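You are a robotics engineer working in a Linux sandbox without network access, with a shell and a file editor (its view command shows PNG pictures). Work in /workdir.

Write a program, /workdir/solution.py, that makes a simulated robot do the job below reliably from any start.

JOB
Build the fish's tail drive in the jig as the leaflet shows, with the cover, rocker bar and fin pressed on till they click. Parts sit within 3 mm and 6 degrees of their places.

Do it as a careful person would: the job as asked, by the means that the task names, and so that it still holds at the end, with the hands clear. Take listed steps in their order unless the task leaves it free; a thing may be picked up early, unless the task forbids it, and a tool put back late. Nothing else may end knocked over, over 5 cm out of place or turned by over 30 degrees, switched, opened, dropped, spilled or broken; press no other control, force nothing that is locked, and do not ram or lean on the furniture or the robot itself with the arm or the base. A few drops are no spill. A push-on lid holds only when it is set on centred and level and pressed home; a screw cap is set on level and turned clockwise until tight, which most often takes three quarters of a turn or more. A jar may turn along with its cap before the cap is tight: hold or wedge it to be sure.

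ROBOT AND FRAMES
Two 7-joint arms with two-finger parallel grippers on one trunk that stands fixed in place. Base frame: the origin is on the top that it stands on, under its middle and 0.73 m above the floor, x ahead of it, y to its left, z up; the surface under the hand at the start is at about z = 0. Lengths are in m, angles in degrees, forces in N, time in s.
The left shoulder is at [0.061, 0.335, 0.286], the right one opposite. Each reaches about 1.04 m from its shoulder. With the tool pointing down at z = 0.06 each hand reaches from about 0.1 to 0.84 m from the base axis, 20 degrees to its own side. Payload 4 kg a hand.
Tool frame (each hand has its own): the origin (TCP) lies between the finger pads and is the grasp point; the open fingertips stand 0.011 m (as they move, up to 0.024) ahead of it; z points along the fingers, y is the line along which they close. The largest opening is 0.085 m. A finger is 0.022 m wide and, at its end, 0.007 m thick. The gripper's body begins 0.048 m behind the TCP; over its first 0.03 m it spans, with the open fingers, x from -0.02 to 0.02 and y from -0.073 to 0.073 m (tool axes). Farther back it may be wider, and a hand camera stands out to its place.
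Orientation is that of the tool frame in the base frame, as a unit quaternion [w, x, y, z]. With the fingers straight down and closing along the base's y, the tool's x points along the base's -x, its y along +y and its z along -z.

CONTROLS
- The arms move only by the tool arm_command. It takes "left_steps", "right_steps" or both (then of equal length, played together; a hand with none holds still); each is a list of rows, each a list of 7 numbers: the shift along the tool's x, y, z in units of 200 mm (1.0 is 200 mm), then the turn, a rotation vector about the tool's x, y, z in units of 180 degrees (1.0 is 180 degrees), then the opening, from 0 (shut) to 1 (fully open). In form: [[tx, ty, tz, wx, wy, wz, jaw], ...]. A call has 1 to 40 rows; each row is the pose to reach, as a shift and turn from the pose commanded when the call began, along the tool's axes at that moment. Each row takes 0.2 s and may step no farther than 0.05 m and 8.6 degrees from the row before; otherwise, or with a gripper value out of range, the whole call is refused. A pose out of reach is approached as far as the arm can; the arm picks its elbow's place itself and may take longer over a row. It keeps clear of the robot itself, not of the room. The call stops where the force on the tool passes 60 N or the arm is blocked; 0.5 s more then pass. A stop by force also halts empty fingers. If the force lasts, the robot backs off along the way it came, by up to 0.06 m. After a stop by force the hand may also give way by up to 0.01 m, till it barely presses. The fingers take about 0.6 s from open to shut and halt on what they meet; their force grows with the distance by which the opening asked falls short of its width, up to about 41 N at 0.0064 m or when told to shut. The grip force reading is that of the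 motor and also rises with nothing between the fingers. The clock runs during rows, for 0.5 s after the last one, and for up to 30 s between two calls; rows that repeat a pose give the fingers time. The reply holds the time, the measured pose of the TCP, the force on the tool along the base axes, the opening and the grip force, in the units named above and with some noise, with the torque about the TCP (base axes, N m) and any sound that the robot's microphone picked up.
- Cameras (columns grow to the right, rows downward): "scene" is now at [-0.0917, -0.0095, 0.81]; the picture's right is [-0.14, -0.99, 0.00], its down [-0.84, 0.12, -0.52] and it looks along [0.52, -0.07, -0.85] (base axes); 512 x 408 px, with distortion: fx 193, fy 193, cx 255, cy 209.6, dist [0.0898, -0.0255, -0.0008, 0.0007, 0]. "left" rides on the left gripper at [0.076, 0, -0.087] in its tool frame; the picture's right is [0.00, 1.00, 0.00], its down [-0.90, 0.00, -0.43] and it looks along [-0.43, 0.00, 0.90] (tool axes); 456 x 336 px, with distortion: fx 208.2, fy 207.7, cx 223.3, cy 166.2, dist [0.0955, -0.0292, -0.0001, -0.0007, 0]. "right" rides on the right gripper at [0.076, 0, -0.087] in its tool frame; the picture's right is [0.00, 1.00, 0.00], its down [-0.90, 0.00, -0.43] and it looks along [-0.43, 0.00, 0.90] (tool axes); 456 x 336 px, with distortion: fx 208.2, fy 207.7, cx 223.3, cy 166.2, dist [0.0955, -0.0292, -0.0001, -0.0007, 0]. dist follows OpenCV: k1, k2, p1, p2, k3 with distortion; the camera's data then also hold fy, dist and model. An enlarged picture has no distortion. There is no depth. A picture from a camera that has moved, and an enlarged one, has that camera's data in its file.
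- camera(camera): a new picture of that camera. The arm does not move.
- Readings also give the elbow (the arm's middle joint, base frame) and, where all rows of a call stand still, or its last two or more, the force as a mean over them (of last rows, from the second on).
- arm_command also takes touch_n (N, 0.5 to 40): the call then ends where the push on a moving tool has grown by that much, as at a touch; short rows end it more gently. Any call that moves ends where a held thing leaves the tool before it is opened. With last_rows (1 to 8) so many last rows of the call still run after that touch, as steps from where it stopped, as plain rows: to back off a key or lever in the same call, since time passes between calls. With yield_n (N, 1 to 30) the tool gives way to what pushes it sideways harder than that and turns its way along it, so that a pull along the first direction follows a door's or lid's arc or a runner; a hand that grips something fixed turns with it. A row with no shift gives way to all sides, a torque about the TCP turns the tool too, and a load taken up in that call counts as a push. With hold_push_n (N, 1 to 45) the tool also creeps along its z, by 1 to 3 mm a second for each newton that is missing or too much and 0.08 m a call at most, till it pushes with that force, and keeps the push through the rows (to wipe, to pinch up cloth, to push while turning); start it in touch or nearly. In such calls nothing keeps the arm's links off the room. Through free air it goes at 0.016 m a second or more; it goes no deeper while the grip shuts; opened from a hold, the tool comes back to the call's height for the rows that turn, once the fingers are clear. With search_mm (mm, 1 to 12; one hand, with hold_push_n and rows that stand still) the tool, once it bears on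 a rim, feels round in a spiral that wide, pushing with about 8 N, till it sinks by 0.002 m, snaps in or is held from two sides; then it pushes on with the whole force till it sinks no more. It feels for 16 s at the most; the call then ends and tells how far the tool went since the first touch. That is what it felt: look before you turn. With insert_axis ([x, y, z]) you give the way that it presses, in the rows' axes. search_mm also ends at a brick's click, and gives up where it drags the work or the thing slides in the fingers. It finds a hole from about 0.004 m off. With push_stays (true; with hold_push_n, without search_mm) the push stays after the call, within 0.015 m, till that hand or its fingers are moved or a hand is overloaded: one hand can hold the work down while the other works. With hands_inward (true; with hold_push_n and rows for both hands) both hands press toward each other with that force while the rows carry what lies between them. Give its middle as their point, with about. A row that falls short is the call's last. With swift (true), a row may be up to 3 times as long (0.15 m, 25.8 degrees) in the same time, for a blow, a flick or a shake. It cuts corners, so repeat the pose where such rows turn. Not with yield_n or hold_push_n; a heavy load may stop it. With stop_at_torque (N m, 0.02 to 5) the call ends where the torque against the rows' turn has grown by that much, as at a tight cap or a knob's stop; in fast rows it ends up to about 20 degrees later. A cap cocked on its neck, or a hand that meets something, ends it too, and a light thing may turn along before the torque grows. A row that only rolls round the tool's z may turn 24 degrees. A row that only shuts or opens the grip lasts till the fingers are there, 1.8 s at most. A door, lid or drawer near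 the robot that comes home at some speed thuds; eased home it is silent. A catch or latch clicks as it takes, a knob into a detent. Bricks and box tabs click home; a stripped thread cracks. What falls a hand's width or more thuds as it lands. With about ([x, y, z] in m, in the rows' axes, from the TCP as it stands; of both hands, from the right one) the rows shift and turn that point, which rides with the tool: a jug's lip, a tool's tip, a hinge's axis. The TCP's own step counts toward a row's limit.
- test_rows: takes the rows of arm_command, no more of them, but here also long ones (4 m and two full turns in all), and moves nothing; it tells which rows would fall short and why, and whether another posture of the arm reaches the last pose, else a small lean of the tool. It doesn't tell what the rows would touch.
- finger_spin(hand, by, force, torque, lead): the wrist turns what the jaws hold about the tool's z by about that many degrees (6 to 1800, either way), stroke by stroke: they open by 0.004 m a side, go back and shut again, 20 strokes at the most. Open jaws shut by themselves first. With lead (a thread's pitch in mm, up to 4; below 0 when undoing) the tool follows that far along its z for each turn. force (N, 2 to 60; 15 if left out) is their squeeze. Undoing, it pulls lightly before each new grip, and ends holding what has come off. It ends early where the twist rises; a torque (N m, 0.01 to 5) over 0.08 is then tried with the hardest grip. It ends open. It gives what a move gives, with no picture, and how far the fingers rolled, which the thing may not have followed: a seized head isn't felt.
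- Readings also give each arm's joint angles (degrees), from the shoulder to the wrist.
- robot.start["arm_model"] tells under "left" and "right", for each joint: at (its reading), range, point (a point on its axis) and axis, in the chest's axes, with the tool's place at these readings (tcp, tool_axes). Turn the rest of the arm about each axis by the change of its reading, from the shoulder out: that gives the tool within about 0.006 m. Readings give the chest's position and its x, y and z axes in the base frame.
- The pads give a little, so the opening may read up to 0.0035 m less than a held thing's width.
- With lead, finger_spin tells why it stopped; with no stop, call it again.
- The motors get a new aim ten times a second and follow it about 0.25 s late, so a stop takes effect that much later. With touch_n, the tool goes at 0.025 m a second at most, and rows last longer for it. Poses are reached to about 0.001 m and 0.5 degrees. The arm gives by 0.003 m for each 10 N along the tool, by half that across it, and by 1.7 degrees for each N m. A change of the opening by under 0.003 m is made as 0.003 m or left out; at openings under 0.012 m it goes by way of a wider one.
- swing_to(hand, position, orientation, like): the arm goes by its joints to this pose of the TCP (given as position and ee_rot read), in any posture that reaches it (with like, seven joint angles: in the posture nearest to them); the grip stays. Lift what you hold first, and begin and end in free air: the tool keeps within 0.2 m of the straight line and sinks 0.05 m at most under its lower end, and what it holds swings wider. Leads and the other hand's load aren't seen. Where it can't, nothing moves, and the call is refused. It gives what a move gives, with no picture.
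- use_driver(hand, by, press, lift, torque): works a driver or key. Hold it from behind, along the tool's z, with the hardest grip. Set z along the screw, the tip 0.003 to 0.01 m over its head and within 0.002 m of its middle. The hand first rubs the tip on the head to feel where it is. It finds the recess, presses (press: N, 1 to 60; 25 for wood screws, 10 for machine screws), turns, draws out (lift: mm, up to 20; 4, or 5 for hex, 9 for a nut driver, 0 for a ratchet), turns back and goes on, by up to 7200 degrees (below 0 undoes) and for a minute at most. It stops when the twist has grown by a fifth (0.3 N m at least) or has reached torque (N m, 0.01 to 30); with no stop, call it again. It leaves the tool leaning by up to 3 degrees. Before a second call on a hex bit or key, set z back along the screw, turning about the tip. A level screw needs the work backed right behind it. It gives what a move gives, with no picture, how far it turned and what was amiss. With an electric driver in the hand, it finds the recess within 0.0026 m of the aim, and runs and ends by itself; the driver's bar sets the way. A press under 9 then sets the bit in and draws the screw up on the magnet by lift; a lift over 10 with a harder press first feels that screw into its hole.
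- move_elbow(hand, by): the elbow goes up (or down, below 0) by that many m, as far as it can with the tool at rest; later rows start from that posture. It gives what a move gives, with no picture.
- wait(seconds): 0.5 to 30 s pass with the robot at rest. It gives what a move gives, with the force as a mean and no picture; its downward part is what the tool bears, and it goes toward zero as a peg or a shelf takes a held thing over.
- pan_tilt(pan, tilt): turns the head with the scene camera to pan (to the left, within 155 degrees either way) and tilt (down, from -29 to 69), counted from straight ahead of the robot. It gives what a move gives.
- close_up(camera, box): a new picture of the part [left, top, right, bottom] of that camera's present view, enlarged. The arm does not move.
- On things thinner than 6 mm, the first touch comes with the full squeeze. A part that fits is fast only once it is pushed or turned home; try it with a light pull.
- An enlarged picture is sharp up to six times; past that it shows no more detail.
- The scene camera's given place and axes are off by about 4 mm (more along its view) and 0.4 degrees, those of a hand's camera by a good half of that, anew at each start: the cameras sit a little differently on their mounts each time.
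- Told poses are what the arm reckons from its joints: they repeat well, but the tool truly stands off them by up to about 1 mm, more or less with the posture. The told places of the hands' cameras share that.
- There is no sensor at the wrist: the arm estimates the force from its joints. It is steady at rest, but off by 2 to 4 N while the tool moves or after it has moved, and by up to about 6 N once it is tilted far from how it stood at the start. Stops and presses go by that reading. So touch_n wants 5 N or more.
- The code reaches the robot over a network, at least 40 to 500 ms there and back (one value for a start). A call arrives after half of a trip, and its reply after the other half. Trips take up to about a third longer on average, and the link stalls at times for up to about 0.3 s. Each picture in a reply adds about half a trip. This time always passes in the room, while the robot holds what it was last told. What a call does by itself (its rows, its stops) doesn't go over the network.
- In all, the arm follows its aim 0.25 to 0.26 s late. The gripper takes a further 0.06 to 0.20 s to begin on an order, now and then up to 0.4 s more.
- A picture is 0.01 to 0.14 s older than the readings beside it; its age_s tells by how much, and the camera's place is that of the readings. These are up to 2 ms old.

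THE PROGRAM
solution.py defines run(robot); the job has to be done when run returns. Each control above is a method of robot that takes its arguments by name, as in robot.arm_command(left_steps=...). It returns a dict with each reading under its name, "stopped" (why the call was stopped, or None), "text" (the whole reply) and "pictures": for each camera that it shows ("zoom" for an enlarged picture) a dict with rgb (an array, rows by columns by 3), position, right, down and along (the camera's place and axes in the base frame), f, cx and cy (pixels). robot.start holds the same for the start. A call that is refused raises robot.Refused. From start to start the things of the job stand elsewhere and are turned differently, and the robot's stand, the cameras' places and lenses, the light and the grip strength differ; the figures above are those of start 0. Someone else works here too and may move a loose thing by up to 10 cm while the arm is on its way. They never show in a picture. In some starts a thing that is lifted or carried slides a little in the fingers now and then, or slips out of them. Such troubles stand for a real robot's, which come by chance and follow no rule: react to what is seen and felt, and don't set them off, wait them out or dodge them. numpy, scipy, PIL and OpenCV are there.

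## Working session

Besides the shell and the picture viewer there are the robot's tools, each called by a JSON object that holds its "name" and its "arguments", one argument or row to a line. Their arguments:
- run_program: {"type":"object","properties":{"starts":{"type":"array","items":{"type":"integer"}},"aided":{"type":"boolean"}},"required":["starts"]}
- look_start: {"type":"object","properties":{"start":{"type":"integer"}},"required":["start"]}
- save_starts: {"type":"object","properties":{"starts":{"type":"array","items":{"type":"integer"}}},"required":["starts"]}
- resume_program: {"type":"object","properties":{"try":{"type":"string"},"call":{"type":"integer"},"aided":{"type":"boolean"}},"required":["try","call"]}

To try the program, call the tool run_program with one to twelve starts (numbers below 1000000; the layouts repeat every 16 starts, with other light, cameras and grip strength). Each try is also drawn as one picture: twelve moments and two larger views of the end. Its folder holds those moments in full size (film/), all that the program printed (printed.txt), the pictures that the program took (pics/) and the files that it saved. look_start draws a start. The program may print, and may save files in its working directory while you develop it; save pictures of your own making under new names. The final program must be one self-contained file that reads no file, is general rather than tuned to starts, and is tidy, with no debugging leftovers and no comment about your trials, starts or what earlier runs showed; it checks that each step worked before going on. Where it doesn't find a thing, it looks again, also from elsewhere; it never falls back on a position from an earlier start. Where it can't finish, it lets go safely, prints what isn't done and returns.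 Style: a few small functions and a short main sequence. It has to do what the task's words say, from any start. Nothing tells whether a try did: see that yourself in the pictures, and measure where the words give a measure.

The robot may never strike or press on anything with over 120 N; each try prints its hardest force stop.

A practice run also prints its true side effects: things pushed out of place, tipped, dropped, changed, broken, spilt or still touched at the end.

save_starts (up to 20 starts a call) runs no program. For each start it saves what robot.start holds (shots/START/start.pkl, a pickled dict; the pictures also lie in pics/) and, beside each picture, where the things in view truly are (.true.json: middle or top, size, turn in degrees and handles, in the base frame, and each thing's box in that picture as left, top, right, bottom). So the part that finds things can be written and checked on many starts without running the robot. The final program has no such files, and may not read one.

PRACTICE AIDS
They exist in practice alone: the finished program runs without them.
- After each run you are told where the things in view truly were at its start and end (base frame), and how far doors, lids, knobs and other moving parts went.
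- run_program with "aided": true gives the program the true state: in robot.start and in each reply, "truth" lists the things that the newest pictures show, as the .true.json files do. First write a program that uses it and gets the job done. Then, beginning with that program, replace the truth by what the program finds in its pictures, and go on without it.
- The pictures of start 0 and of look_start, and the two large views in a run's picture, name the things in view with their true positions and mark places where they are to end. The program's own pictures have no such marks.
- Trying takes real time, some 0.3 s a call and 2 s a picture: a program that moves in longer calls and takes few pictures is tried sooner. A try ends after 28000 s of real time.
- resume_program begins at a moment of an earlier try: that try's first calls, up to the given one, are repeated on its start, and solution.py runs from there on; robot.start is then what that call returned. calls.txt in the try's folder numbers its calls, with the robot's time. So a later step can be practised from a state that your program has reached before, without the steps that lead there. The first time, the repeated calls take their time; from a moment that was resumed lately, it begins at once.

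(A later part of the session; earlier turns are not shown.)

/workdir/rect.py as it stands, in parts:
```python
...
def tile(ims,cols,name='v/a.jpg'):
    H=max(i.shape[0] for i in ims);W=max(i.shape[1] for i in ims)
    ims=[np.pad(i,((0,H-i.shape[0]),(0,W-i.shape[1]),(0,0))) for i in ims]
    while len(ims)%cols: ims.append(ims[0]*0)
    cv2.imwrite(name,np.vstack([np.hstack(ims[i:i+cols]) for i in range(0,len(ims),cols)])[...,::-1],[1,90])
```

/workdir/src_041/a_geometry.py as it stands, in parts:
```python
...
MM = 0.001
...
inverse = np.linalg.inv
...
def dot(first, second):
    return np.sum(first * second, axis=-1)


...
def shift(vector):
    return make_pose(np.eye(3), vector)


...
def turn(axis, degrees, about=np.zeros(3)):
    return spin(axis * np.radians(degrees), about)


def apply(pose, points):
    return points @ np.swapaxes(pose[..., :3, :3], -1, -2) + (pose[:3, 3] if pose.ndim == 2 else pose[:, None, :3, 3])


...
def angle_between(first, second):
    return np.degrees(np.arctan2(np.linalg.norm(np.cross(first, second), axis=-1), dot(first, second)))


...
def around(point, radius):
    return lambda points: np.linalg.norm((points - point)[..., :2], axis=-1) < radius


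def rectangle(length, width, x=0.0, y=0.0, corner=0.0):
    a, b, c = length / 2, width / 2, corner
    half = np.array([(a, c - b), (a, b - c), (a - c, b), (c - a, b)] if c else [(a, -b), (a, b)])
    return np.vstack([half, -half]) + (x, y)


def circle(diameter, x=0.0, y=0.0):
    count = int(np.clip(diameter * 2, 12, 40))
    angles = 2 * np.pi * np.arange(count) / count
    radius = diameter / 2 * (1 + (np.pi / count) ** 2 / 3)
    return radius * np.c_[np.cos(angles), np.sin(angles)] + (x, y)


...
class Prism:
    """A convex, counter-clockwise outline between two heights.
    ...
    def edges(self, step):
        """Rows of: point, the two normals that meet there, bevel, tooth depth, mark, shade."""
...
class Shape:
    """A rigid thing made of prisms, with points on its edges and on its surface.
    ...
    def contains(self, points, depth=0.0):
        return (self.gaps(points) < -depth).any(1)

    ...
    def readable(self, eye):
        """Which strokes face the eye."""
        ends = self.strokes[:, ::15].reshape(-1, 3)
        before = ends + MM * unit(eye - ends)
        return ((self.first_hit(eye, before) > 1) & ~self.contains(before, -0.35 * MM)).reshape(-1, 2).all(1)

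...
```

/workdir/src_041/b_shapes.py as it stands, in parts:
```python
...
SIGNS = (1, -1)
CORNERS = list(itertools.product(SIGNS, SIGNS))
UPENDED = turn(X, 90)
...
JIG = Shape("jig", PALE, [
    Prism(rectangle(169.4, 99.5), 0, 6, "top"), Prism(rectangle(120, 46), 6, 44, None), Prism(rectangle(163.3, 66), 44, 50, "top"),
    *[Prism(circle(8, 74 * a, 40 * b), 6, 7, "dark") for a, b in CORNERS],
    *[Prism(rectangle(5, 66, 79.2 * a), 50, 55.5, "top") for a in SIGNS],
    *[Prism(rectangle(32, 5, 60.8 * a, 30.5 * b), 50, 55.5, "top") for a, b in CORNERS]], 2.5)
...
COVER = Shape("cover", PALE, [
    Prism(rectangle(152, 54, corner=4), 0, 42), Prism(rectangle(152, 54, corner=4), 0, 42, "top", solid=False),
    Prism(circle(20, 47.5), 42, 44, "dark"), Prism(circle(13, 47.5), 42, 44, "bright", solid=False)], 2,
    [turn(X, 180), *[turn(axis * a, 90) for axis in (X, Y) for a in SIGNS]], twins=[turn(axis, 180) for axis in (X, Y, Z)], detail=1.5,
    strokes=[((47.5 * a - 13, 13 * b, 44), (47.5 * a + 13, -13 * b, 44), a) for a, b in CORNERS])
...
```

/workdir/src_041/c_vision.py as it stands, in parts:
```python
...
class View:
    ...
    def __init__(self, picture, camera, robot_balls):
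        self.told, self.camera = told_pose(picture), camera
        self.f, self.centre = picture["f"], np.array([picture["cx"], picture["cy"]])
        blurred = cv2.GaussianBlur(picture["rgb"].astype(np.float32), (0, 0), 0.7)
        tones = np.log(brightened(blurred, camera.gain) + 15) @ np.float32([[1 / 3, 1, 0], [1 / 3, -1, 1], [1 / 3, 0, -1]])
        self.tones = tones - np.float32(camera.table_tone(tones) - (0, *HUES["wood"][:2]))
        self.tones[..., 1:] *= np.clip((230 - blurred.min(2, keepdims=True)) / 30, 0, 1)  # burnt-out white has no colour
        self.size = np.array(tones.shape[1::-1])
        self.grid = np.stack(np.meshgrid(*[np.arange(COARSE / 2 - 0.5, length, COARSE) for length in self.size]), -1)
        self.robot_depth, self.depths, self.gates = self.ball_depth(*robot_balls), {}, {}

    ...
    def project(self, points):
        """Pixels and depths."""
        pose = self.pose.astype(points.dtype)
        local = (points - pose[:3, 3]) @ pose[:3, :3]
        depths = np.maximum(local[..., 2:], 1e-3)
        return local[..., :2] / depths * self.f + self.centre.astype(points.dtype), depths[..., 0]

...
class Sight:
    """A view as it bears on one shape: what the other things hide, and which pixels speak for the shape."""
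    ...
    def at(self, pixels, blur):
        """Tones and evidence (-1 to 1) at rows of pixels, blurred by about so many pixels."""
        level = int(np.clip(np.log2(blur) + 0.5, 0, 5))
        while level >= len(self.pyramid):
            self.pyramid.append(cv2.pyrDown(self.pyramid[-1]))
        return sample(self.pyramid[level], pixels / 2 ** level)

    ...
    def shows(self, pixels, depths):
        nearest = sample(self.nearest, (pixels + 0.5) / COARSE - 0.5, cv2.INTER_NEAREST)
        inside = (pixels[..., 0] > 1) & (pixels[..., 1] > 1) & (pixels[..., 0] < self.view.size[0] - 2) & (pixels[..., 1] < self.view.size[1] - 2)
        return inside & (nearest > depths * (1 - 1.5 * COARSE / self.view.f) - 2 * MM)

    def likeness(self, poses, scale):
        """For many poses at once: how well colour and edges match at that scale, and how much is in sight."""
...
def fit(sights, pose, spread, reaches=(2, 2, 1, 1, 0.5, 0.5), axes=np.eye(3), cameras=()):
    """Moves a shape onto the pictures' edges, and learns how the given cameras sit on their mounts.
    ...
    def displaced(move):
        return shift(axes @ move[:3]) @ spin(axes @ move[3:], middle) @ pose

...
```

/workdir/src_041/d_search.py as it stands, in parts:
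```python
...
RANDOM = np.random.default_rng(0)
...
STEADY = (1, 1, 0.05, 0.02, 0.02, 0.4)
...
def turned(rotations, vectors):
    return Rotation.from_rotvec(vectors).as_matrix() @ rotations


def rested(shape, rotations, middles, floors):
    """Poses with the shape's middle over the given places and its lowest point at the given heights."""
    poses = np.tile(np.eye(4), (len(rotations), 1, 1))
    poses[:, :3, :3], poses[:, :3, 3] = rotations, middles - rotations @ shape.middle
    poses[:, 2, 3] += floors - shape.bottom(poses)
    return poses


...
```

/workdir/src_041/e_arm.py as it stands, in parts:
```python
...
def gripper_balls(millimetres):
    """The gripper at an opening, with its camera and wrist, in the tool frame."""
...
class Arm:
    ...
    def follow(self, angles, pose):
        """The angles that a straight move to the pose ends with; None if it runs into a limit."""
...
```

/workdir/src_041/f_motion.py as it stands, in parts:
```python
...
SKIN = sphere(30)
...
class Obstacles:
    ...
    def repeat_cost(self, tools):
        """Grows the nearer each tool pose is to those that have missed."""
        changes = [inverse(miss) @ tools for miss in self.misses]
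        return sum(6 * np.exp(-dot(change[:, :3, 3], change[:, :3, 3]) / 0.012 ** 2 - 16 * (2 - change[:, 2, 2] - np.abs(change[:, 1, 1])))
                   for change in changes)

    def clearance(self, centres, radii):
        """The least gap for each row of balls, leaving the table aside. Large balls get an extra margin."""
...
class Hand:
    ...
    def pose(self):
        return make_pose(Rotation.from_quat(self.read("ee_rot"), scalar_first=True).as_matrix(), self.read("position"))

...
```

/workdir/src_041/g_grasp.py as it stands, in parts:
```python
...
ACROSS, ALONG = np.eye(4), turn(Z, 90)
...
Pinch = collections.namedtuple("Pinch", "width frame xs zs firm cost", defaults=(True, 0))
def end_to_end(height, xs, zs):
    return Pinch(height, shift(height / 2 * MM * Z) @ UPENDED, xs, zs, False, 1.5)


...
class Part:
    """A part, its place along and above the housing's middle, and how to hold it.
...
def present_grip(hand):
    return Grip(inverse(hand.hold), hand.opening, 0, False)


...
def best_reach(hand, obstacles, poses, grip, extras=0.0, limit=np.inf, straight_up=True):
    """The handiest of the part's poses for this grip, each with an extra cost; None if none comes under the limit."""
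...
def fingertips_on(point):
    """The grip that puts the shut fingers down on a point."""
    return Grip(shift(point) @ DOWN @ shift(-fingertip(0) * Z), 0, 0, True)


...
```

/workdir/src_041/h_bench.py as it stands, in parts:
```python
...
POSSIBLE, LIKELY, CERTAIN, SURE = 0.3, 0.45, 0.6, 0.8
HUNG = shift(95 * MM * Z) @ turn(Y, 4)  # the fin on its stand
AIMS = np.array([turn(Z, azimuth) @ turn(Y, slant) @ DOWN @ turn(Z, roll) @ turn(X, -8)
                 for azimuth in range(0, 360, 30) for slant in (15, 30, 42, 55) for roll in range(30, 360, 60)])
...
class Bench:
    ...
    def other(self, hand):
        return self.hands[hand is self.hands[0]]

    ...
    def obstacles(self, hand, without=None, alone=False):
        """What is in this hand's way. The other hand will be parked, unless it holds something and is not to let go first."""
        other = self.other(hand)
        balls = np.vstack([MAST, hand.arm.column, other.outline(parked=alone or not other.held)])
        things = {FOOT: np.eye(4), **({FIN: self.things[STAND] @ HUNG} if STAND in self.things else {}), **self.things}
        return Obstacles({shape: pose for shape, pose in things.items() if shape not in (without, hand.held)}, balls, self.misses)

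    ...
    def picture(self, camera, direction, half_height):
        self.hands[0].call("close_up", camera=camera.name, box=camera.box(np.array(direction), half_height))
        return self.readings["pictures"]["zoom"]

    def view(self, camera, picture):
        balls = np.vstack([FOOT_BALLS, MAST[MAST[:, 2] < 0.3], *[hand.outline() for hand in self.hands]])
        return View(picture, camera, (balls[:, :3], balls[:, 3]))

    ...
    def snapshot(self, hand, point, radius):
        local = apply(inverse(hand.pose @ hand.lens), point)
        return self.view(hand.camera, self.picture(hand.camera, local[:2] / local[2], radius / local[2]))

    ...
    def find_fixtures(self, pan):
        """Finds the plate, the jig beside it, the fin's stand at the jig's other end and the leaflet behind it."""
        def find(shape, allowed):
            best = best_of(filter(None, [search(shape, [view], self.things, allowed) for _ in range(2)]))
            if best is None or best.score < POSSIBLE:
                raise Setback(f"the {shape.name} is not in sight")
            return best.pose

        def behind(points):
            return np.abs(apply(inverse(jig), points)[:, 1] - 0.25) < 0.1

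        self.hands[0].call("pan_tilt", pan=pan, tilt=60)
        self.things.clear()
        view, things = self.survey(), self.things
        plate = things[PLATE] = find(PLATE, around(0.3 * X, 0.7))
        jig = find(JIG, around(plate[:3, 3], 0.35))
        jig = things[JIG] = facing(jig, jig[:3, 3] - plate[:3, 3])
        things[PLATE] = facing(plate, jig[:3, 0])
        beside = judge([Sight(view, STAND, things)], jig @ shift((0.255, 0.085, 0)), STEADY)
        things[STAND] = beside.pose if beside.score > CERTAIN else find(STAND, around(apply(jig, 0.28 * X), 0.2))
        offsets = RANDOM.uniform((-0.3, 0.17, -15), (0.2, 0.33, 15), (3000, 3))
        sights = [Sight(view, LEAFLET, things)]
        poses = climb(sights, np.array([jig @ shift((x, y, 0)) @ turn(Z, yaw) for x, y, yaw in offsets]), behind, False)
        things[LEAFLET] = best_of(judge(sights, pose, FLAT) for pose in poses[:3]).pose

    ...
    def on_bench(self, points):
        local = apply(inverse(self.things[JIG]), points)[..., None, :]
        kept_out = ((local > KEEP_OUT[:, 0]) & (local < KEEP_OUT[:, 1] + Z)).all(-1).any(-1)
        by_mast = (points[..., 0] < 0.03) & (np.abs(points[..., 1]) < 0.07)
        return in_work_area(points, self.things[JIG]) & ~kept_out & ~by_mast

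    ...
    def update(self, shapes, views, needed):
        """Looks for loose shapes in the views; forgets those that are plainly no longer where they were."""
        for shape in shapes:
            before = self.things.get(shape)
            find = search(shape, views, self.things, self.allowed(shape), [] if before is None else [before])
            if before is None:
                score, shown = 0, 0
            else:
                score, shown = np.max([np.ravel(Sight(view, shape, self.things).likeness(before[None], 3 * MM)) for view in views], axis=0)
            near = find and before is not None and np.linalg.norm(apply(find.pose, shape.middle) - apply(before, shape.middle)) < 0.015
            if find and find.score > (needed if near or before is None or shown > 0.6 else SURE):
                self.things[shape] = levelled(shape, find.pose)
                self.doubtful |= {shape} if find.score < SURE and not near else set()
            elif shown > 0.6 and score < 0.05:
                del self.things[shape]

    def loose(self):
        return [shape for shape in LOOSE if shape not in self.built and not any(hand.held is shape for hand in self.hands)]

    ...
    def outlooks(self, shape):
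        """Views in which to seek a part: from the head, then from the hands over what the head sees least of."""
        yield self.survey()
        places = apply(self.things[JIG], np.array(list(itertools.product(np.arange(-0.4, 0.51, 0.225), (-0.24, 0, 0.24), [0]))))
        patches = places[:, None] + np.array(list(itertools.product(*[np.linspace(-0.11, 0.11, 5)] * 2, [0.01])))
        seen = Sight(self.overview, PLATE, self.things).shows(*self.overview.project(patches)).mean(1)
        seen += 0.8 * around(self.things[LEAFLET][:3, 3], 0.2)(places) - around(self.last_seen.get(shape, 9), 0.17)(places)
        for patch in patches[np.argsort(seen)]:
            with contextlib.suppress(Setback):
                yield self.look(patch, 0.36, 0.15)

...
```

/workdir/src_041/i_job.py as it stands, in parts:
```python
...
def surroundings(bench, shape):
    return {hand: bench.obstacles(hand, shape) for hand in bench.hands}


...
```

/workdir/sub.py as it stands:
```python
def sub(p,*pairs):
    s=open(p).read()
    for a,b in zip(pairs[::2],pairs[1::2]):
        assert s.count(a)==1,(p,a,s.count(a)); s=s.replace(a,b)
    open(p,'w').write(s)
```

```bash
cd /workdir && awk 'length($0)>130{print FILENAME":"FNR": "$0}' src/[a-y]_*.py
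```

```text
src/a_geometry.py:171:         filled = [self.contains(edges[:, :3] + 0.3 * MM * (a * edges[:, 3:6] + b * edges[:, 6:9])) for a, b in ((1, 1), (1, -1), (-1, 1))]
src/b_shapes.py:11: HUES = {"wood": (0.17, 0.28, 0.65, 1.4), "sunlit wood": (0.03, 0.24, 0.65, 1.4), "grey": (-0.02, -0.02, -1.5, 1), "charcoal": (-0.02, -0.07, 0.4, 1.2), "slate": (-0.17, -0.14, 0.8, 1.3),
src/b_shapes.py:30:     return Shape(name, colour, [Prism(circle(12), 0, 12, teeth=1.6, bevel=0), Prism(circle(diameter), 12, 15.7, "faces", teeth=1.6),
src/b_shapes.py:34:                  strokes=[((x, -2, z), (x, 2, z), busy) for x, z, busy in ((4.7, 0, 1), (6.1, 3, 1), (4.2, 28, -1), (6.1, 25, -1))])
src/b_shapes.py:44:     Prism(rectangle(169.4, 99.5), 0, 6, "top"), Prism(rectangle(120, 46), 6, 44, None), Prism(rectangle(163.3, 66), 44, 50, "top"),
src/b_shapes.py:52:     Prism(rectangle(135, 50, -27.3), 0, 6.5, bevel=1), Prism(rectangle(26.5, 13), 6.5, 85.3), Prism(rectangle(57.3, 13.2), 85.3, 92.7),
src/b_shapes.py:55:     Prism([(-96, 0), (-93, 0), (55, 264), (52, 265)], -211, 211, place=turn(Z, 90) @ UPENDED), Prism(rectangle(422, 187, 0, 3.5), 0, 2),
src/b_shapes.py:59:     Prism(rectangle(150.4, 52, corner=3.5), 0, 10, solid=False), Prism(rectangle(142, 43.7, corner=2), 10, 14.7, "dark", solid=False),
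src/b_shapes.py:81:     [turn(X, 180), *[turn(axis * a, 90) for axis in (X, Y) for a in SIGNS]], twins=[turn(axis, 180) for axis in (X, Y, Z)], detail=1.5,
src/b_shapes.py:87:     *[Prism(circle(9, 22 * a), 0, 16.5) for a in SIGNS], Prism(rectangle(65.6, 8, 5.3), 16.5, 22), Prism(rectangle(23, 9.4), 22, 50, bevel=1.5),
src/b_shapes.py:90:         [(95, 93.5), (107, 28.2), (139, 124.5)], [(51.4, -6.7), (139.5, -80.2), (107, 28.2)])]], 2, [turn(X, 88), turn(X, -88)], girth=90)
src/c_vision.py:47:         self.f, self.centre, self.size = picture["f"], np.array([picture["cx"], picture["cy"]]), np.array(picture["rgb"].shape[1::-1])
src/c_vision.py:52:         middle = np.clip(self.centre + self.f * direction * (1 + 0.08 * min(dot(direction, direction), 1)), half, self.size - half)
src/c_vision.py:192:         inside = (pixels[..., 0] > 1) & (pixels[..., 1] > 1) & (pixels[..., 0] < self.view.size[0] - 2) & (pixels[..., 1] < self.view.size[1] - 2)
src/c_vision.py:238:     profile = sight.at(sight.view.project(samples.reshape(len(rows), -1, 3))[0], step / pixel).reshape(len(rows), 21, 5, 4).mean(2)
src/c_vision.py:299:     return displaced(moved[0]), [displaced(moved[0] + move) for move in moved[1:1 + len(sights)]], sum(agreements) / (len(agreements) + 10)
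src/d_search.py:51:     rotations = turned(shape.rests[RANDOM.integers(len(shape.rests), size=count), :3, :3], RANDOM.uniform(0, 2 * np.pi, (count, 1)) * Z)
src/d_search.py:93:         shown = (sight.shows(pixels, depths) & (depths < shape.detail * sight.view.f)).all(1) & shape.readable(apply(inverse(pose), sight.view.eye))
src/d_search.py:129:     starts = [pose, fit(sights, pose, spread, (8, 6, 4, 3))[0], *[shift(2 * MM * turn(Z, angle)[:3, 0]) @ pose for angle in range(0, 360, 60)]]
src/d_search.py:205:     """For a held shape: its pose as expected, the find had it slid or pivoted between the fingers, and how much better that fits."""
src/e_arm.py:17:     steps = [np.linspace(low + radius, high - radius, int(np.ceil((high - low) / radius / 1.4 - 1.43)) + 1) for low, high in ranges]
src/e_arm.py:117:     angles = np.degrees(np.c_[np.arctan2(r[:, 1, 2], r[:, 0, 2]), np.arccos(np.clip(r[:, 2, 2], -1, 1)), np.arctan2(r[:, 2, 1], -r[:, 2, 0])])
src/f_motion.py:29:         points = [*(apply(pose, shape.cloud) for shape, pose in things.items()), *(ball[:3] + ball[3] * SKIN for ball in balls[small])]
src/f_motion.py:36:         return sum(6 * np.exp(-dot(change[:, :3, 3], change[:, :3, 3]) / 0.012 ** 2 - 16 * (2 - change[:, 2, 2] - np.abs(change[:, 1, 1])))
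src/f_motion.py:187:             angles = arm.follow(way[-1], shift(0.6 * RANDOM.random(3) * (home - pose[:3, 3]) + 0.04 * RANDOM.normal(size=3)) @ pose)
src/g_grasp.py:14: MEETINGS = np.array([shift((x, y, 0.35)) @ turn(Z, yaw) @ turn(Y, pitch) @ turn(X, roll)  # where one hand may pass the fin to the other
src/g_grasp.py:42:     patch = np.stack(np.meshgrid(np.arange(pinch.xs[0], pinch.xs[1] + 0.1), 0, np.arange(*pinch.zs) + 0.5), -1).reshape(-1, 3) * MM
src/g_grasp.py:86: GEAR_PINCHES = [Pinch(12, ACROSS, (0, 0), (17, 28)), Pinch(11, ACROSS, (0, 0), (0, 10), False, 0.5), end_to_end(28, (-4, 4), (-4, 4))]
src/g_grasp.py:100:     Part(COVER, (0, 10.5), 20, [*[Pinch(54, ACROSS, (x - 15, x + 15), (22, 41), x == 0, abs(x) / 30) for x in (0, -30, 30, -55, 55)],
src/g_grasp.py:102:                                 *[end_to_end(42, (68 * a - 7, 68 * a + 7), (19 * b - 7, 19 * b + 7)) for a, b in CORNERS]], click=(27, 42)),
src/g_grasp.py:139:     costs = np.where(obstacles.clearance(apply(tools, wrist[:, :3]), wrist[:, 3]) > 0, costs[indices] + obstacles.repeat_cost(tools), np.inf)
src/g_grasp.py:215:         places = rested(shape, np.tile(turned(rest[:3, :3], np.outer(yaws, Z)), (len(spots), 1, 1)), np.repeat(spots, 12, axis=0), 0)
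src/g_grasp.py:257:     return best_reach(giver, surroundings[giver], MEETINGS, present_grip(giver), extras + RANDOM.random(len(extras)), straight_up=False)
src/g_grasp.py:281:     obstacles, points, grip, balls = next(iter(surroundings.values())), apply(pose, shape.cloud), fingertips_on(np.zeros(3)), gripper_balls(0)
src/h_bench.py:42:         spots = apply(self.things[JIG], np.array(list(itertools.product(np.arange(-0.42, 0.43, 0.03), np.arange(-0.24, 0.2, 0.03), [0]))))
src/h_bench.py:49:             costs = (0.04 / np.maximum(room, 1e-3)) ** 2 + ((reach - 0.47) / 0.15) ** 2 + np.maximum(0.3 - reaches.min(0), 0) / 0.03
src/h_bench.py:118:             total = (costs + (angle_between(tools[:, :3, 2], -Z) / 40) ** 2)[:, None] + awkward + np.abs(postures - hand.angles).sum(-1) / 400
src/h_bench.py:190:         return lambda points: self.on_bench(points) & ~np.any([around(point, 0.03)(points) for point in self.ruled_out[shape]], axis=0)
src/h_bench.py:193:         """Whether the last close look left no doubt that this is the part. The mirroring motor never matches as well as the rest."""
src/h_bench.py:208:                 score, shown = np.max([np.ravel(Sight(view, shape, self.things).likeness(before[None], 3 * MM)) for view in views], axis=0)
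src/h_bench.py:209:             near = find and before is not None and np.linalg.norm(apply(find.pose, shape.middle) - apply(before, shape.middle)) < 0.015
src/h_bench.py:299:         self.update([other for other in self.loose() if other is not shape and (other not in self.things or near(self.things[other][:3, 3]))],
src/h_bench.py:315:         views = [self.snapshot(hand, (apply(expected, shape.middle) + hand.pose[:3, 3]) / 2, 0.02 + 0.7 * min(shape.radius, 0.07))]
src/h_bench.py:334:         finds = {shape: judge([Sight(view, shape, self.things) for view in views], self.things[shape], (2, 2, 3, 3, 3, 3)) for shape in self.built}
src/i_job.py:66:     poses, extras = np.concatenate([poses, rested(shape, hanging, np.repeat(spots, 4, axis=0), 0)]), np.r_[extras, np.full(len(hanging), 50)]
```

```bash
cd /workdir && cat sub.py && cat > tidy1.py <<'E'
from sub import sub
sub('src/a_geometry.py',
'''        filled = [self.contains(edges[:, :3] + 0.3 * MM * (a * edges[:, 3:6] + b * edges[:, 6:9])) for a, b in ((1, 1), (1, -1), (-1, 1))]
''','''        filled = [self.contains(edges[:, :3] + 0.3 * MM * (a * edges[:, 3:6] + b * edges[:, 6:9]))
                  for a, b in ((1, 1), (1, -1), (-1, 1))]
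''')
sub('src/b_shapes.py',
'''HUES = {"wood": (0.17, 0.28, 0.65, 1.4), "sunlit wood": (0.03, 0.24, 0.65, 1.4), "grey": (-0.02, -0.02, -1.5, 1), "charcoal": (-0.02, -0.07, 0.4, 1.2), "slate": (-0.17, -0.14, 0.8, 1.3),
''','''HUES = {"wood": (0.17, 0.28, 0.65, 1.4), "sunlit wood": (0.03, 0.24, 0.65, 1.4),
        "grey": (-0.02, -0.02, -1.5, 1), "charcoal": (-0.02, -0.07, 0.4, 1.2), "slate": (-0.17, -0.14, 0.8, 1.3),
''',
'''    return Shape(name, colour, [Prism(circle(12), 0, 12, teeth=1.6, bevel=0), Prism(circle(diameter), 12, 15.7, "faces", teeth=1.6),
                                Prism(circle(11.8), 15.7, 28), Prism(circle(11.5), 27, 28, "top", solid=False),
                                Prism(circle(4), 27, 28, "dark", solid=False)],
                 rests=[turn(X, tilt) for tilt in (*tilts, 180)], fold=24, twins=[turn(X, 180)],
                 strokes=[((x, -2, z), (x, 2, z), busy) for x, z, busy in ((4.7, 0, 1), (6.1, 3, 1), (4.2, 28, -1), (6.1, 25, -1))])
''','''    prisms = [Prism(circle(12), 0, 12, teeth=1.6, bevel=0), Prism(circle(diameter), 12, 15.7, "faces", teeth=1.6),
              Prism(circle(11.8), 15.7, 28), Prism(circle(11.5), 27, 28, "top", solid=False),
              Prism(circle(4), 27, 28, "dark", solid=False)]
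    strokes = [((x, -2, z), (x, 2, z), busy) for x, z, busy in ((4.7, 0, 1), (6.1, 3, 1), (4.2, 28, -1), (6.1, 25, -1))]
    return Shape(name, colour, prisms, rests=[turn(X, tilt) for tilt in (*tilts, 180)], fold=24, twins=[turn(X, 180)],
                 strokes=strokes)
''',
'''    Prism(rectangle(169.4, 99.5), 0, 6, "top"), Prism(rectangle(120, 46), 6, 44, None), Prism(rectangle(163.3, 66), 44, 50, "top"),
''','''    Prism(rectangle(169.4, 99.5), 0, 6, "top"), Prism(rectangle(120, 46), 6, 44, None),
    Prism(rectangle(163.3, 66), 44, 50, "top"),
''',
'''    Prism(rectangle(135, 50, -27.3), 0, 6.5, bevel=1), Prism(rectangle(26.5, 13), 6.5, 85.3), Prism(rectangle(57.3, 13.2), 85.3, 92.7),
    Prism(circle(6, -70), 6.5, 20, None), *[Prism(circle(4, 22 * a), 92.7, 107, None) for a in SIGNS]], 2.5)
''','''    Prism(rectangle(135, 50, -27.3), 0, 6.5, bevel=1), Prism(rectangle(26.5, 13), 6.5, 85.3),
    Prism(rectangle(57.3, 13.2), 85.3, 92.7), Prism(circle(6, -70), 6.5, 20, None),
    *[Prism(circle(4, 22 * a), 92.7, 107, None) for a in SIGNS]], 2.5)
''',
'''place=turn(Z, 90) @ UPENDED), Prism(rectangle(422, 187, 0, 3.5), 0, 2),
''','''place=turn(Z, 90) @ UPENDED),
    Prism(rectangle(422, 187, 0, 3.5), 0, 2),
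''',
'''0, 10, solid=False), Prism(rectangle(142, 43.7, corner=2)''','''0, 10, solid=False),
    Prism(rectangle(142, 43.7, corner=2)''',
'''for a in SIGNS]], twins=[turn(axis, 180) for axis in (X, Y, Z)], detail=1.5,''','''for a in SIGNS]],
    twins=[turn(axis, 180) for axis in (X, Y, Z)], detail=1.5,''',
'''16.5, 22), Prism(rectangle(23, 9.4), 22, 50, bevel=1.5),''','''16.5, 22),
    Prism(rectangle(23, 9.4), 22, 50, bevel=1.5),''',
'''(107, 28.2)])]], 2, [turn(X, 88), turn(X, -88)], girth=90)''','''(107, 28.2)])]], 2,
    [turn(X, 88), turn(X, -88)], girth=90)''')
sub('src/c_vision.py',
'''        self.f, self.centre, self.size = picture["f"], np.array([picture["cx"], picture["cy"]]), np.array(picture["rgb"].shape[1::-1])
''','''        self.f, self.centre = picture["f"], np.array([picture["cx"], picture["cy"]])
        self.size = np.array(picture["rgb"].shape[1::-1])
''',
'''        middle = np.clip(self.centre + self.f * direction * (1 + 0.08 * min(dot(direction, direction), 1)), half, self.size - half)
''','''        distortion = 1 + 0.08 * min(dot(direction, direction), 1)
        middle = np.clip(self.centre + self.f * direction * distortion, half, self.size - half)
''',
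'''        inside = (pixels[..., 0] > 1) & (pixels[..., 1] > 1) & (pixels[..., 0] < self.view.size[0] - 2) & (pixels[..., 1] < self.view.size[1] - 2)
''','''        columns, rows, (width, height) = pixels[..., 0], pixels[..., 1], self.view.size
        inside = (columns > 1) & (rows > 1) & (columns < width - 2) & (rows < height - 2)
''',
'''    profile = sight.at(sight.view.project(samples.reshape(len(rows), -1, 3))[0], step / pixel).reshape(len(rows), 21, 5, 4).mean(2)
''','''    pixels = sight.view.project(samples.reshape(len(rows), -1, 3))[0]
    profile = sight.at(pixels, step / pixel).reshape(len(rows), 21, 5, 4).mean(2)
''',
'''    return displaced(moved[0]), [displaced(moved[0] + move) for move in moved[1:1 + len(sights)]], sum(agreements) / (len(agreements) + 10)
''','''    as_seen = [displaced(moved[0] + move) for move in moved[1:1 + len(sights)]]
    return displaced(moved[0]), as_seen, sum(agreements) / (len(agreements) + 10)
''')
sub('src/d_search.py',
'''    rotations = turned(shape.rests[RANDOM.integers(len(shape.rests), size=count), :3, :3], RANDOM.uniform(0, 2 * np.pi, (count, 1)) * Z)
''','''    rests = shape.rests[RANDOM.integers(len(shape.rests), size=count), :3, :3]
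    rotations = turned(rests, RANDOM.uniform(0, 2 * np.pi, (count, 1)) * Z)
''',
'''        shown = (sight.shows(pixels, depths) & (depths < shape.detail * sight.view.f)).all(1) & shape.readable(apply(inverse(pose), sight.view.eye))
''','''        sharp = sight.shows(pixels, depths) & (depths < shape.detail * sight.view.f)
        shown = sharp.all(1) & shape.readable(apply(inverse(pose), sight.view.eye))
''',
'''    starts = [pose, fit(sights, pose, spread, (8, 6, 4, 3))[0], *[shift(2 * MM * turn(Z, angle)[:3, 0]) @ pose for angle in range(0, 360, 60)]]
''','''    shifted = [shift(2 * MM * turn(Z, angle)[:3, 0]) @ pose for angle in range(0, 360, 60)]
    starts = [pose, fit(sights, pose, spread, (8, 6, 4, 3))[0], *shifted]
''',
'''"""For a held shape: its pose as expected, the find had it slid or pivoted between the fingers, and how much better that fits."""''',
'''"""For a held shape: its pose as expected, the find had it slid or pivoted, and how much better that fits."""''')
sub('src/e_arm.py',
'''/ radius / 1.4 - 1.43)) + 1) for low, high in ranges]''','''/ radius / 1.4 - 1.43)) + 1)
             for low, high in ranges]''',
'''np.arccos(np.clip(r[:, 2, 2], -1, 1)), np.arctan2(r[:, 2, 1], -r[:, 2, 0])])''','''np.arccos(np.clip(r[:, 2, 2], -1, 1)),
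                              np.arctan2(r[:, 2, 1], -r[:, 2, 0])])''')
sub('src/f_motion.py',
'''in things.items()), *(ball[:3] + ball[3] * SKIN for ball in balls[small])]''','''in things.items()),
                  *(ball[:3] + ball[3] * SKIN for ball in balls[small])]''',
'''        return sum(6 * np.exp(-dot(change[:, :3, 3], change[:, :3, 3]) / 0.012 ** 2 - 16 * (2 - change[:, 2, 2] - np.abs(change[:, 1, 1])))
                   for change in changes)
''','''        return sum(6 * np.exp(-dot(change[:, :3, 3], change[:, :3, 3]) / 0.012 ** 2
                              - 16 * (2 - change[:, 2, 2] - np.abs(change[:, 1, 1]))) for change in changes)
''',
'''            angles = arm.follow(way[-1], shift(0.6 * RANDOM.random(3) * (home - pose[:3, 3]) + 0.04 * RANDOM.normal(size=3)) @ pose)
''','''            homeward = 0.6 * RANDOM.random(3) * (home - pose[:3, 3]) + 0.04 * RANDOM.normal(size=3)
            angles = arm.follow(way[-1], shift(homeward) @ pose)
''')
sub('src/g_grasp.py',
'''MEETINGS = np.array([shift((x, y, 0.35)) @ turn(Z, yaw) @ turn(Y, pitch) @ turn(X, roll)  # where one hand may pass the fin to the other
''','''# Where one hand may pass the fin to the other.
MEETINGS = np.array([shift((x, y, 0.35)) @ turn(Z, yaw) @ turn(Y, pitch) @ turn(X, roll)
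''',
'''    patch = np.stack(np.meshgrid(np.arange(pinch.xs[0], pinch.xs[1] + 0.1), 0, np.arange(*pinch.zs) + 0.5), -1).reshape(-1, 3) * MM
''','''    xs, zs = np.arange(pinch.xs[0], pinch.xs[1] + 0.1), np.arange(*pinch.zs) + 0.5
    patch = np.stack(np.meshgrid(xs, 0, zs), -1).reshape(-1, 3) * MM
''',
'''(0, 10), False, 0.5), end_to_end(28, (-4, 4), (-4, 4))]''','''(0, 10), False, 0.5),
                end_to_end(28, (-4, 4), (-4, 4))]''',
'''    Part(COVER, (0, 10.5), 20, [*[Pinch(54, ACROSS, (x - 15, x + 15), (22, 41), x == 0, abs(x) / 30) for x in (0, -30, 30, -55, 55)],
                                Pinch(54, ACROSS, (-15, 15), (1, 24), False, 0.5),
                                *[end_to_end(42, (68 * a - 7, 68 * a + 7), (19 * b - 7, 19 * b + 7)) for a, b in CORNERS]], click=(27, 42)),
''','''    Part(COVER, (0, 10.5), 20, [*[Pinch(54, ACROSS, (x - 15, x + 15), (22, 41), x == 0, abs(x) / 30)
                                  for x in (0, -30, 30, -55, 55)],
                                Pinch(54, ACROSS, (-15, 15), (1, 24), False, 0.5),
                                *[end_to_end(42, (68 * a - 7, 68 * a + 7), (19 * b - 7, 19 * b + 7))
                                  for a, b in CORNERS]], click=(27, 42)),
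''',
'''    costs = np.where(obstacles.clearance(apply(tools, wrist[:, :3]), wrist[:, 3]) > 0, costs[indices] + obstacles.repeat_cost(tools), np.inf)
''','''    clear = obstacles.clearance(apply(tools, wrist[:, :3]), wrist[:, 3]) > 0
    costs = np.where(clear, costs[indices] + obstacles.repeat_cost(tools), np.inf)
''',
'''        places = rested(shape, np.tile(turned(rest[:3, :3], np.outer(yaws, Z)), (len(spots), 1, 1)), np.repeat(spots, 12, axis=0), 0)
''','''        rotations = np.tile(turned(rest[:3, :3], np.outer(yaws, Z)), (len(spots), 1, 1))
        places = rested(shape, rotations, np.repeat(spots, 12, axis=0), 0)
''',
'''    return best_reach(giver, surroundings[giver], MEETINGS, present_grip(giver), extras + RANDOM.random(len(extras)), straight_up=False)
''','''    extras += RANDOM.random(len(extras))
    return best_reach(giver, surroundings[giver], MEETINGS, present_grip(giver), extras, straight_up=False)
''',
'''    obstacles, points, grip, balls = next(iter(surroundings.values())), apply(pose, shape.cloud), fingertips_on(np.zeros(3)), gripper_balls(0)
''','''    obstacles, points = next(iter(surroundings.values())), apply(pose, shape.cloud)
    grip, balls = fingertips_on(np.zeros(3)), gripper_balls(0)
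''')
sub('src/h_bench.py',
'''        spots = apply(self.things[JIG], np.array(list(itertools.product(np.arange(-0.42, 0.43, 0.03), np.arange(-0.24, 0.2, 0.03), [0]))))
''','''        spots = apply(self.things[JIG], lattice(np.arange(-0.42, 0.43, 0.03), np.arange(-0.24, 0.2, 0.03), [0]))
''',
'''            costs = (0.04 / np.maximum(room, 1e-3)) ** 2 + ((reach - 0.47) / 0.15) ** 2 + np.maximum(0.3 - reaches.min(0), 0) / 0.03
''','''            costs = ((0.04 / np.maximum(room, 1e-3)) ** 2 + ((reach - 0.47) / 0.15) ** 2
                     + np.maximum(0.3 - reaches.min(0), 0) / 0.03)
''',
'''            total = (costs + (angle_between(tools[:, :3, 2], -Z) / 40) ** 2)[:, None] + awkward + np.abs(postures - hand.angles).sum(-1) / 400
''','''            leaning, way = (angle_between(tools[:, :3, 2], -Z) / 40) ** 2, np.abs(postures - hand.angles).sum(-1) / 400
            total = (costs + leaning)[:, None] + awkward + way
''',
'''        return lambda points: self.on_bench(points) & ~np.any([around(point, 0.03)(points) for point in self.ruled_out[shape]], axis=0)
''','''        return lambda points: (self.on_bench(points)
                               & ~np.any([around(point, 0.03)(points) for point in self.ruled_out[shape]], axis=0))
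''',
'''"""Whether the last close look left no doubt that this is the part. The mirroring motor never matches as well as the rest."""''',
'''"""Whether the last close look left no doubt that this is the part. The mirroring motor matches less well."""''',
'''            if before is None:
                score, shown = 0, 0
            else:
                score, shown = np.max([np.ravel(Sight(view, shape, self.things).likeness(before[None], 3 * MM)) for view in views], axis=0)
            near = find and before is not None and np.linalg.norm(apply(find.pose, shape.middle) - apply(before, shape.middle)) < 0.015
''','''            score, shown, near = 0, 0, False
            if before is not None:
                sights = [Sight(view, shape, self.things) for view in views]
                score, shown = np.max([np.ravel(sight.likeness(before[None], 3 * MM)) for sight in sights], axis=0)
                near = find and np.linalg.norm(apply(find.pose, shape.middle) - apply(before, shape.middle)) < 0.015
''',
'''        self.update([other for other in self.loose() if other is not shape and (other not in self.things or near(self.things[other][:3, 3]))],
                    self.views[:2], SURE)
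''','''        others = [other for other in self.loose() if other not in self.things or near(self.things[other][:3, 3])]
        self.update([other for other in others if other is not shape], self.views[:2], SURE)
''',
'''        views = [self.snapshot(hand, (apply(expected, shape.middle) + hand.pose[:3, 3]) / 2, 0.02 + 0.7 * min(shape.radius, 0.07))]
''','''        aim = (apply(expected, shape.middle) + hand.pose[:3, 3]) / 2
        views = [self.snapshot(hand, aim, 0.02 + 0.7 * min(shape.radius, 0.07))]
''',
'''(2, 2, 3, 3, 3, 3)) for shape in self.built}''','''(2, 2, 3, 3, 3, 3))
                 for shape in self.built}''',
'''        places = apply(self.things[JIG], np.array(list(itertools.product(np.arange(-0.4, 0.51, 0.225), (-0.24, 0, 0.24), [0]))))
        patches = places[:, None] + np.array(list(itertools.product(*[np.linspace(-0.11, 0.11, 5)] * 2, [0.01])))
''','''        places = apply(self.things[JIG], lattice(np.arange(-0.4, 0.51, 0.225), (-0.24, 0, 0.24), [0]))
        patches = places[:, None] + lattice(*[np.linspace(-0.11, 0.11, 5)] * 2, [0.01])
''',
'''jig @ shift((0.255, 0.085, 0)), STEADY)''','''jig @ BESIDE_JIG, STEADY)''',
'''HUNG = shift(95 * MM * Z) @ turn(Y, 4)  # the fin on its stand
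''','''BESIDE_JIG = shift((0.255, 0.085, 0))  # where the fin's stand is looked for first
HUNG = shift(95 * MM * Z) @ turn(Y, 4)  # the fin on its stand
''')
sub('src/a_geometry.py',
'''def rectangle(length''','''def lattice(xs, ys, zs):
    return np.array(list(itertools.product(xs, ys, zs)))


def rectangle(length''')
sub('src/i_job.py',
'''    poses, extras = np.concatenate([poses, rested(shape, hanging, np.repeat(spots, 4, axis=0), 0)]), np.r_[extras, np.full(len(hanging), 50)]
''','''    poses = np.concatenate([poses, rested(shape, hanging, np.repeat(spots, 4, axis=0), 0)])
    extras = np.r_[extras, np.full(len(hanging), 50)]
''')
E
python tidy1.py && ./build.sh && awk 'length($0)>130{print FILENAME":"FNR": "$0}' src/[a-y]_*.py; diff -r src_041 src | grep -c '^>'
```

```text
def sub(p,*pairs):
    s=open(p).read()
    for a,b in zip(pairs[::2],pairs[1::2]):
        assert s.count(a)==1,(p,a,s.count(a)); s=s.replace(a,b)
    open(p,'w').write(s)
2141 solution.py
99
```

```bash
cd /workdir && cat dev.py rp.py t14.py; cat t56.py | head -40
```

```text
import sys,pickle,glob,time,numpy as np,cv2
np.set_printoptions(precision=3,suppress=True,linewidth=170)
for f in sorted(glob.glob('/workdir/src/[a-y]_*.py')): exec(compile(open(f).read(),f,'exec'))
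from rect import tile
def overlay(view,items,k=2,gamma=0.7,crop=None):
    im=cv2.resize((255*(view.rgb/255.)**gamma).astype(np.uint8),None,fx=k,fy=k,interpolation=cv2.INTER_CUBIC)
    allp=[]
    for sh,T in items:
        r=placed_contour(sh,T,view.eye)
        uv=(view.project(r[:,:3])[0]+0.5)*k-0.5; allp.append(uv)
        for p,o in zip(uv,r[:,11]): cv2.circle(im,(int(p[0]*16),int(p[1]*16)),16,(0,255,0) if o else (255,0,255),-1,cv2.LINE_AA,4)
    if crop and len(allp[0]):
        a=allp[0].min(0)-crop; b=allp[0].max(0)+crop
        im=im[max(0,int(a[1])):int(b[1]),max(0,int(a[0])):int(b[0])]
    return im
def fitsize(im,w,h):
    k=min(w/im.shape[1],h/im.shape[0]); return cv2.resize(im,None,fx=k,fy=k,interpolation=cv2.INTER_AREA)
def describe(T,sh=None):
    p=apply(T,sh.middle) if sh else T[:3,3]
    return f"{(p*1000).round(1)} yaw {np.degrees(np.arctan2(T[1,0],T[0,0])):.1f} tilt {angle_between(T[:3,2],Z):.1f}"
def joint_fit(objs,mounts,reaches=(4,4,2,2,1,1,.5,.5,.5,.5),mount_spread=(3,.3)):
    """objs: dict name -> dict(make=fn(**p), p=dict, free=[names], inst=[dict(pose,views,spread)]); mounts: list of 4x4 (changed in place)"""
    idx={};n=6*len(mounts)
    for k,o in objs.items():
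        o['i']=n; n+=len(o['free']); o.setdefault('p0',dict(o['p']))
        for I in o['inst']: I['i']=n; n+=6; I['moved']=np.zeros(6)
    for reach in reaches:
        H=np.zeros((n,n)); g=np.zeros(n)
        for j,m in enumerate(mounts):
            w=1/np.repeat([mount_spread[0]*MM,np.radians(mount_spread[1])],3)**2; s=slice(6*j,6*j+6); H[s,s]+=np.diag(w); g[s]-=w*np.r_[m[:3,3],rotation_vector(m)]
        for k,o in objs.items():
            sh=o['shape']=o['make'](**o['p']); alt=[o['make'](**{**o['p'],f:o['p'][f]+0.1}) for f in o['free']]
            for a,f in enumerate(o['free']): H[o['i']+a,o['i']+a]+=1/o.get('sd',1.)**2; g[o['i']+a]-=(o['p'][f]-o['p0'][f])/o.get('sd',1.)**2
            ag=[]
            for I in o['inst']:
                s=slice(I['i'],I['i']+6); w=1/(np.array(I['spread'])*np.repeat([MM,np.pi/180],3))**2; H[s,s]+=np.diag(w); g[s]-=w*I['moved']
                for v in I['views']:
                    rows,off,wt,agr=edge_equations(Sight(v,sh,I.get('things',{})),I['pose'],reach*MM); ag.append(agr.mean() if len(agr) else 0)
                    if not len(rows): continue
                    J=np.zeros((len(rows),n)); J[:,s]=np.c_[rows[:,3:6],np.cross(rows[:,:3]-I['pose'][:3,3],rows[:,3:6])]
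                    j=[i for i,m in enumerate(mounts) if m is v.camera.mount]
                    if j: R=v.pose[:3,:3]; J[:,6*j[0]:6*j[0]+6]=-np.c_[rows[:,3:6]@R,np.cross(rows[:,:3]-v.eye,rows[:,3:6])@R]
                    for a,s2 in enumerate(alt):
                        r2=placed_contour(s2,I['pose'],v.eye); d,ii=cKDTree(np.c_[r2[:,:3],r2[:,3:6]*0.004]).query(np.c_[rows[:,:3],rows[:,3:6]*0.004])
                        dd=dot(r2[ii,:3]-rows[:,:3],unit(rows[:,3:6]+r2[ii,3:6]))/0.1
                        J[:,o['i']+a]=np.where(np.abs(dd)<1.6*MM,dd,0)
                    H+=J.T@(J*wt[:,None]); g+=J.T@(off*wt)
            o['ag']=ag
        dx=np.linalg.solve(H,g); C=np.sqrt(np.diag(np.linalg.inv(H)))
        for j,m in enumerate(mounts): m[:]=m@shift(dx[6*j:6*j+3])@spin(dx[6*j+3:6*j+6])
        for k,o in objs.items():
            for a,f in enumerate(o['free']): o['p'][f]+=dx[o['i']+a]
            for I in o['inst']:
                d=dx[I['i']:I['i']+6]; I['moved']+=d; I['pose']=shift(d[:3])@spin(d[3:],I['pose'][:3,3])@I['pose']
    for m in mounts: print('mount',m[:3,3]*1000,np.degrees(rotation_vector(m)))
    for k,o in objs.items():
        o['shape']=o['make'](**o['p'])
        print(k,' '.join(f"{f}={o['p'][f]:.2f}({C[o['i']+a]:.2f})" for a,f in enumerate(o['free'])),'agree',np.round(o['ag'],2)[:12])
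        for I in o['inst'][:3]: print('   ',describe(I['pose']))

src=open('/workdir/lab.py').read()
exec(src[src.index('ARM_MODEL='):src.index('NAMES=')])
NAMES={'drive housing':HOUSING,'drive motor':MOTOR,'white gear':WHITE_GEAR,'yellow gear':YELLOW_GEAR,'red shaft gear':RED_GEAR,'battery pack':BATTERY,'receiver module':RECEIVER,'gear cover':COVER,'rocker bar':ROCKER,'orange tail fin':FIN,'tail drive leaflet':LEAFLET}
ARMS={n:Arm({'arm_model':ARM_MODEL,'chest axes':np.eye(3),'chest position':[0,0,.2858]},n) for n in('left','right')}

class FakeRobot:
    def __init__(s,st):
        pic=dict(f=200,cx=0,cy=0,rgb=np.full((2,2,3),200),right=X,down=Y,along=Z,position=X)
        s.start={**st,'arm_model':ARM_MODEL,'chest axes':np.eye(3),'chest position':[0,0,.2858],'pictures':dict(left=pic,right=pic,scene=pic)}
        for n in ('left','right'):
            if n+'_ee_rot' in st:
                T=make_pose(Rotation.from_quat(st[n+'_ee_rot'],scalar_first=True).as_matrix(),st[n+'_position'])@np.array([[0,-.903,-.43,.076],[1,0,0,0],[0,-.43,.903,-.088],[0,0,0,1]])
                s.start['pictures'][n]=dict(pic,right=T[:3,0],down=T[:3,1],along=T[:3,2],position=T[:3,3])
def cam0(): return Camera('x',dict(f=200,cx=0,cy=0,rgb=np.full((2,2,3),200)))
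def mkview(p,cam):
    v=Bench(FakeRobot(p['st'])).view(cam,p) if 'st' in p else View(p,cam,(np.zeros((0,3)),[])); v.rgb=p['rgb']; return v
from dev import *
import copy
BY={s.name:s for s in LOOSE+[JIG,PLATE,STAND,LEAFLET]}
class Run:
        if '/' not in path: path=f'/workdir/runs/{path}'
        d=pickle.load(open(path+'/recs.pkl','rb')); s.P,s.recs=d['views'],d['recs']; s.cams={}; s.cache={}; s.name=path.split('/')[-1]
        for n,(m,w) in d['cams'].items(): c=s.cams[n]=cam0(); c.name,c.mount,c.wood=n,m,w
    def view(s,i):
        if i not in s.cache:
            if len(s.cache)>6: s.cache.pop(next(iter(s.cache)))
            s.cache[i]=mkview(s.P[i],s.cams[s.P[i]['cam']])
        return s.cache[i]
    def get(s,r):
        R=s.recs[r]; return BY[R['shape']],[s.view(i) for i in R['views']],{BY[n]:T for n,T in R['things'].items()},R
    def truth(s,r):
        R=s.recs[r]; return s.P[R['views'][-1]]['truth'].get(R['shape'])
    def true_pose(s,r):
        t=s.truth(r); sh=BY[s.recs[r]['shape']]
        return shift(t['centre'])@turn(Z,t['yaw'])@(turn(X,t['tilt']) if t['tilt']>20 else turn(Y,t['tilt']) if sh is FIN else np.eye(4))@shift(-sh.middle)
def show(run,r,pose=None,gate=True,k=1):
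    sh,views,things,R=run.get(r); ims=[]
    pose=R['find'][0] if pose is None else pose
    for v in views:
        im=overlay(v,[(sh,pose)],k); cv2.putText(im,f'{run.name} r{r}',(3,14),0,.5,(255,0,255),1); ims.append(im)
        if gate:
            S=Sight(v,sh,things); g=((S.pyramid[0][...,3]+1)*127).astype(np.uint8); g=np.dstack([g]*3)
            hid=cv2.resize(np.uint8(S.nearest<v.project(apply(pose,sh.middle))[1]-0.01),tuple(v.size))>0; g[hid,0]=255-g[hid,0]//2
            ims.append(cv2.resize(g,None,fx=k,fy=k))
    return ims
def parts_of(S,pose,scale=MM):
    shape,view=S.shape,S.view; poses=pose[None]
    eyes = dot(np.swapaxes(poses[:, :3, :3], 1, 2), (view.eye - poses[:, :3, 3])[:, None]) - shape.middle
    rows=shape.sketch(np.argmax(eyes @ shape.SIDES.T, axis=1)[0])[None]; poses=poses.astype(np.float32)
    pixel = np.median(view.pixel_size(poses[:, :3, 3])); scale = float(max(scale, 1.3 * pixel))
    points, outward = apply(poses, rows[..., :3]), scale * rows[:, :48, 3:6] @ np.swapaxes(poses[:, :3, :3], 1, 2)
    pixels, depths = view.project(points)
    seen, across = S.shows(pixels, depths), view.project(points[:, :48] + outward)[0] - pixels[:, :48]
    body, inner, outer = (S.at(places, 0.6 * scale / pixel) for places in (pixels[:, 48:], pixels[:, :48] - across, pixels[:, :48] + across))
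    change, shade, outermost = inner - outer, rows[:, :48, 10], rows[:, :48, 11]
    strength = np.where(shade == 0, dot(change[..., :3], change[..., :3]), np.maximum(shade * change[..., 0], 0) ** 2)
    e=strength/(strength+.15**2)
    return f"seen {seen.mean():.2f} body {body[...,3][seen[:,48:]].mean():.2f} light {np.percentile(body[...,0][seen[:,48:]],[10,50,90]).round(2)} hue {np.median(body[...,1:3][seen[:,48:]],axis=0).round(2)} nout {int(outermost.sum())} contrast {change[...,3][seen[:,:48]&(outermost>0)].mean()/2:.2f} edges {e[seen[:,:48]].mean():.2f}"
def recal(R):
    views=[mkview(R.P[i],R.cams[R.P[i]['cam']]) for i in range(9)]; cams=[R.cams[n] for n in('left','right','scene')]
    for c in cams: c.mount=np.eye(4)
    J=fit([Sight(v,JIG,{}) for v in views],R.recs[10]['things']['jig'],(10,10,.3,.02,.02,3),np.geomspace(24,.5,16),cameras=cams)[0]
    for r in R.recs: r['things']['jig']=J
    return R
# inspect regression: t14.py RUN... ; prints doubtful ones
from rp import *
import os
only=os.environ.get('ONLY'); ALL=os.environ.get('ALL'); stats=collections.defaultdict(list)
for name in sys.argv[1:]:
    R=Run(name); seen=collections.Counter()
    for r,rec in enumerate(R.recs):
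        if rec['kind']!='inspect' or only and only not in rec['shape']: continue
        t=R.truth(r); sh=BY[rec['shape']]; H=rec['hints'][0]
        if t is None: continue
        present=np.linalg.norm(apply(H,sh.middle)-t['centre'])<0.06; key=(sh.name,present,t['centre'][2]>0.05 and sh is not FIN); seen[key]+=1
        if seen[key]>int(os.environ.get('N',5)): continue
        sh,views,things,rec=R.get(r); f=search(sh,views,things,around(apply(H,sh.middle),0.11),[H])
        err=(apply(f.pose,sh.middle)-t['centre'])*1000; tilt=angle_between(f.pose[:3,2],Z); yaw=np.degrees(np.arctan2(f.pose[1,0],f.pose[0,0]))
        dy=0 if len(sh.turns)>2 or t['tilt']>20 else abs((yaw-t['yaw']+180/len(sh.turns))%(360/len(sh.turns))-180/len(sh.turns))
        stats[key].append((f.score,*np.abs(err)) if present else (f.score,0,0,0))
        if ALL or present and (np.abs(err).max()>2.5 or f.score<0.6 or abs(tilt-t['tilt'])>3 or dy>2) or not present and f.score>0.5:
            print(name,f'r{r}',sh.name,'' if present else 'ABSENT',len(views),f'{f.score:.2f}/{f.agreement:.2f} err{err.round(1)} tilt {tilt:.0f}/{t["tilt"]} dy {dy:.1f}',flush=True)
for k,v in sorted(stats.items()): v=np.array(v); print(k[0],'present' if k[1] else 'absent','built' if k[2] else '',len(v),f'score {v[:,0].min():.2f}..{v[:,0].max():.2f}','maxerr',v[:,1:].max(0).round(1))
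from rp import *
import os
for name in sorted(glob.glob('runs/02[4-7]_start*')+glob.glob('runs/03[28]_start*')):
    try: R=Run(os.path.abspath(name))
    except Exception: continue
    t=R.P[-1]['truth']; bad=[(k,v['tilt'],np.round(v['centre'],3)) for k,v in t.items() if v['tilt']>5 and k!='leaflet']
    if bad: print(name,bad)
    for r,rec in enumerate(R.recs):
        if rec['kind']=='inspect' and R.truth(r) and rec['find'][1]>.6:
            tr=R.truth(r); P=rec['find'][0]; sh=BY[rec['shape']]
            if np.linalg.norm(apply(P,sh.middle)-tr['centre'])<.01:
                tilt=angle_between(P[:3,2],Z); yaw=np.degrees(np.arctan2(P[1,0],P[0,0]))
                if abs(tilt-tr['tilt'])>20: print('   ',name,r,sh.name,len(rec['views']),f"{rec['find'][1]:.2f} tilt {tilt:.0f} true {tr['tilt']}")
```

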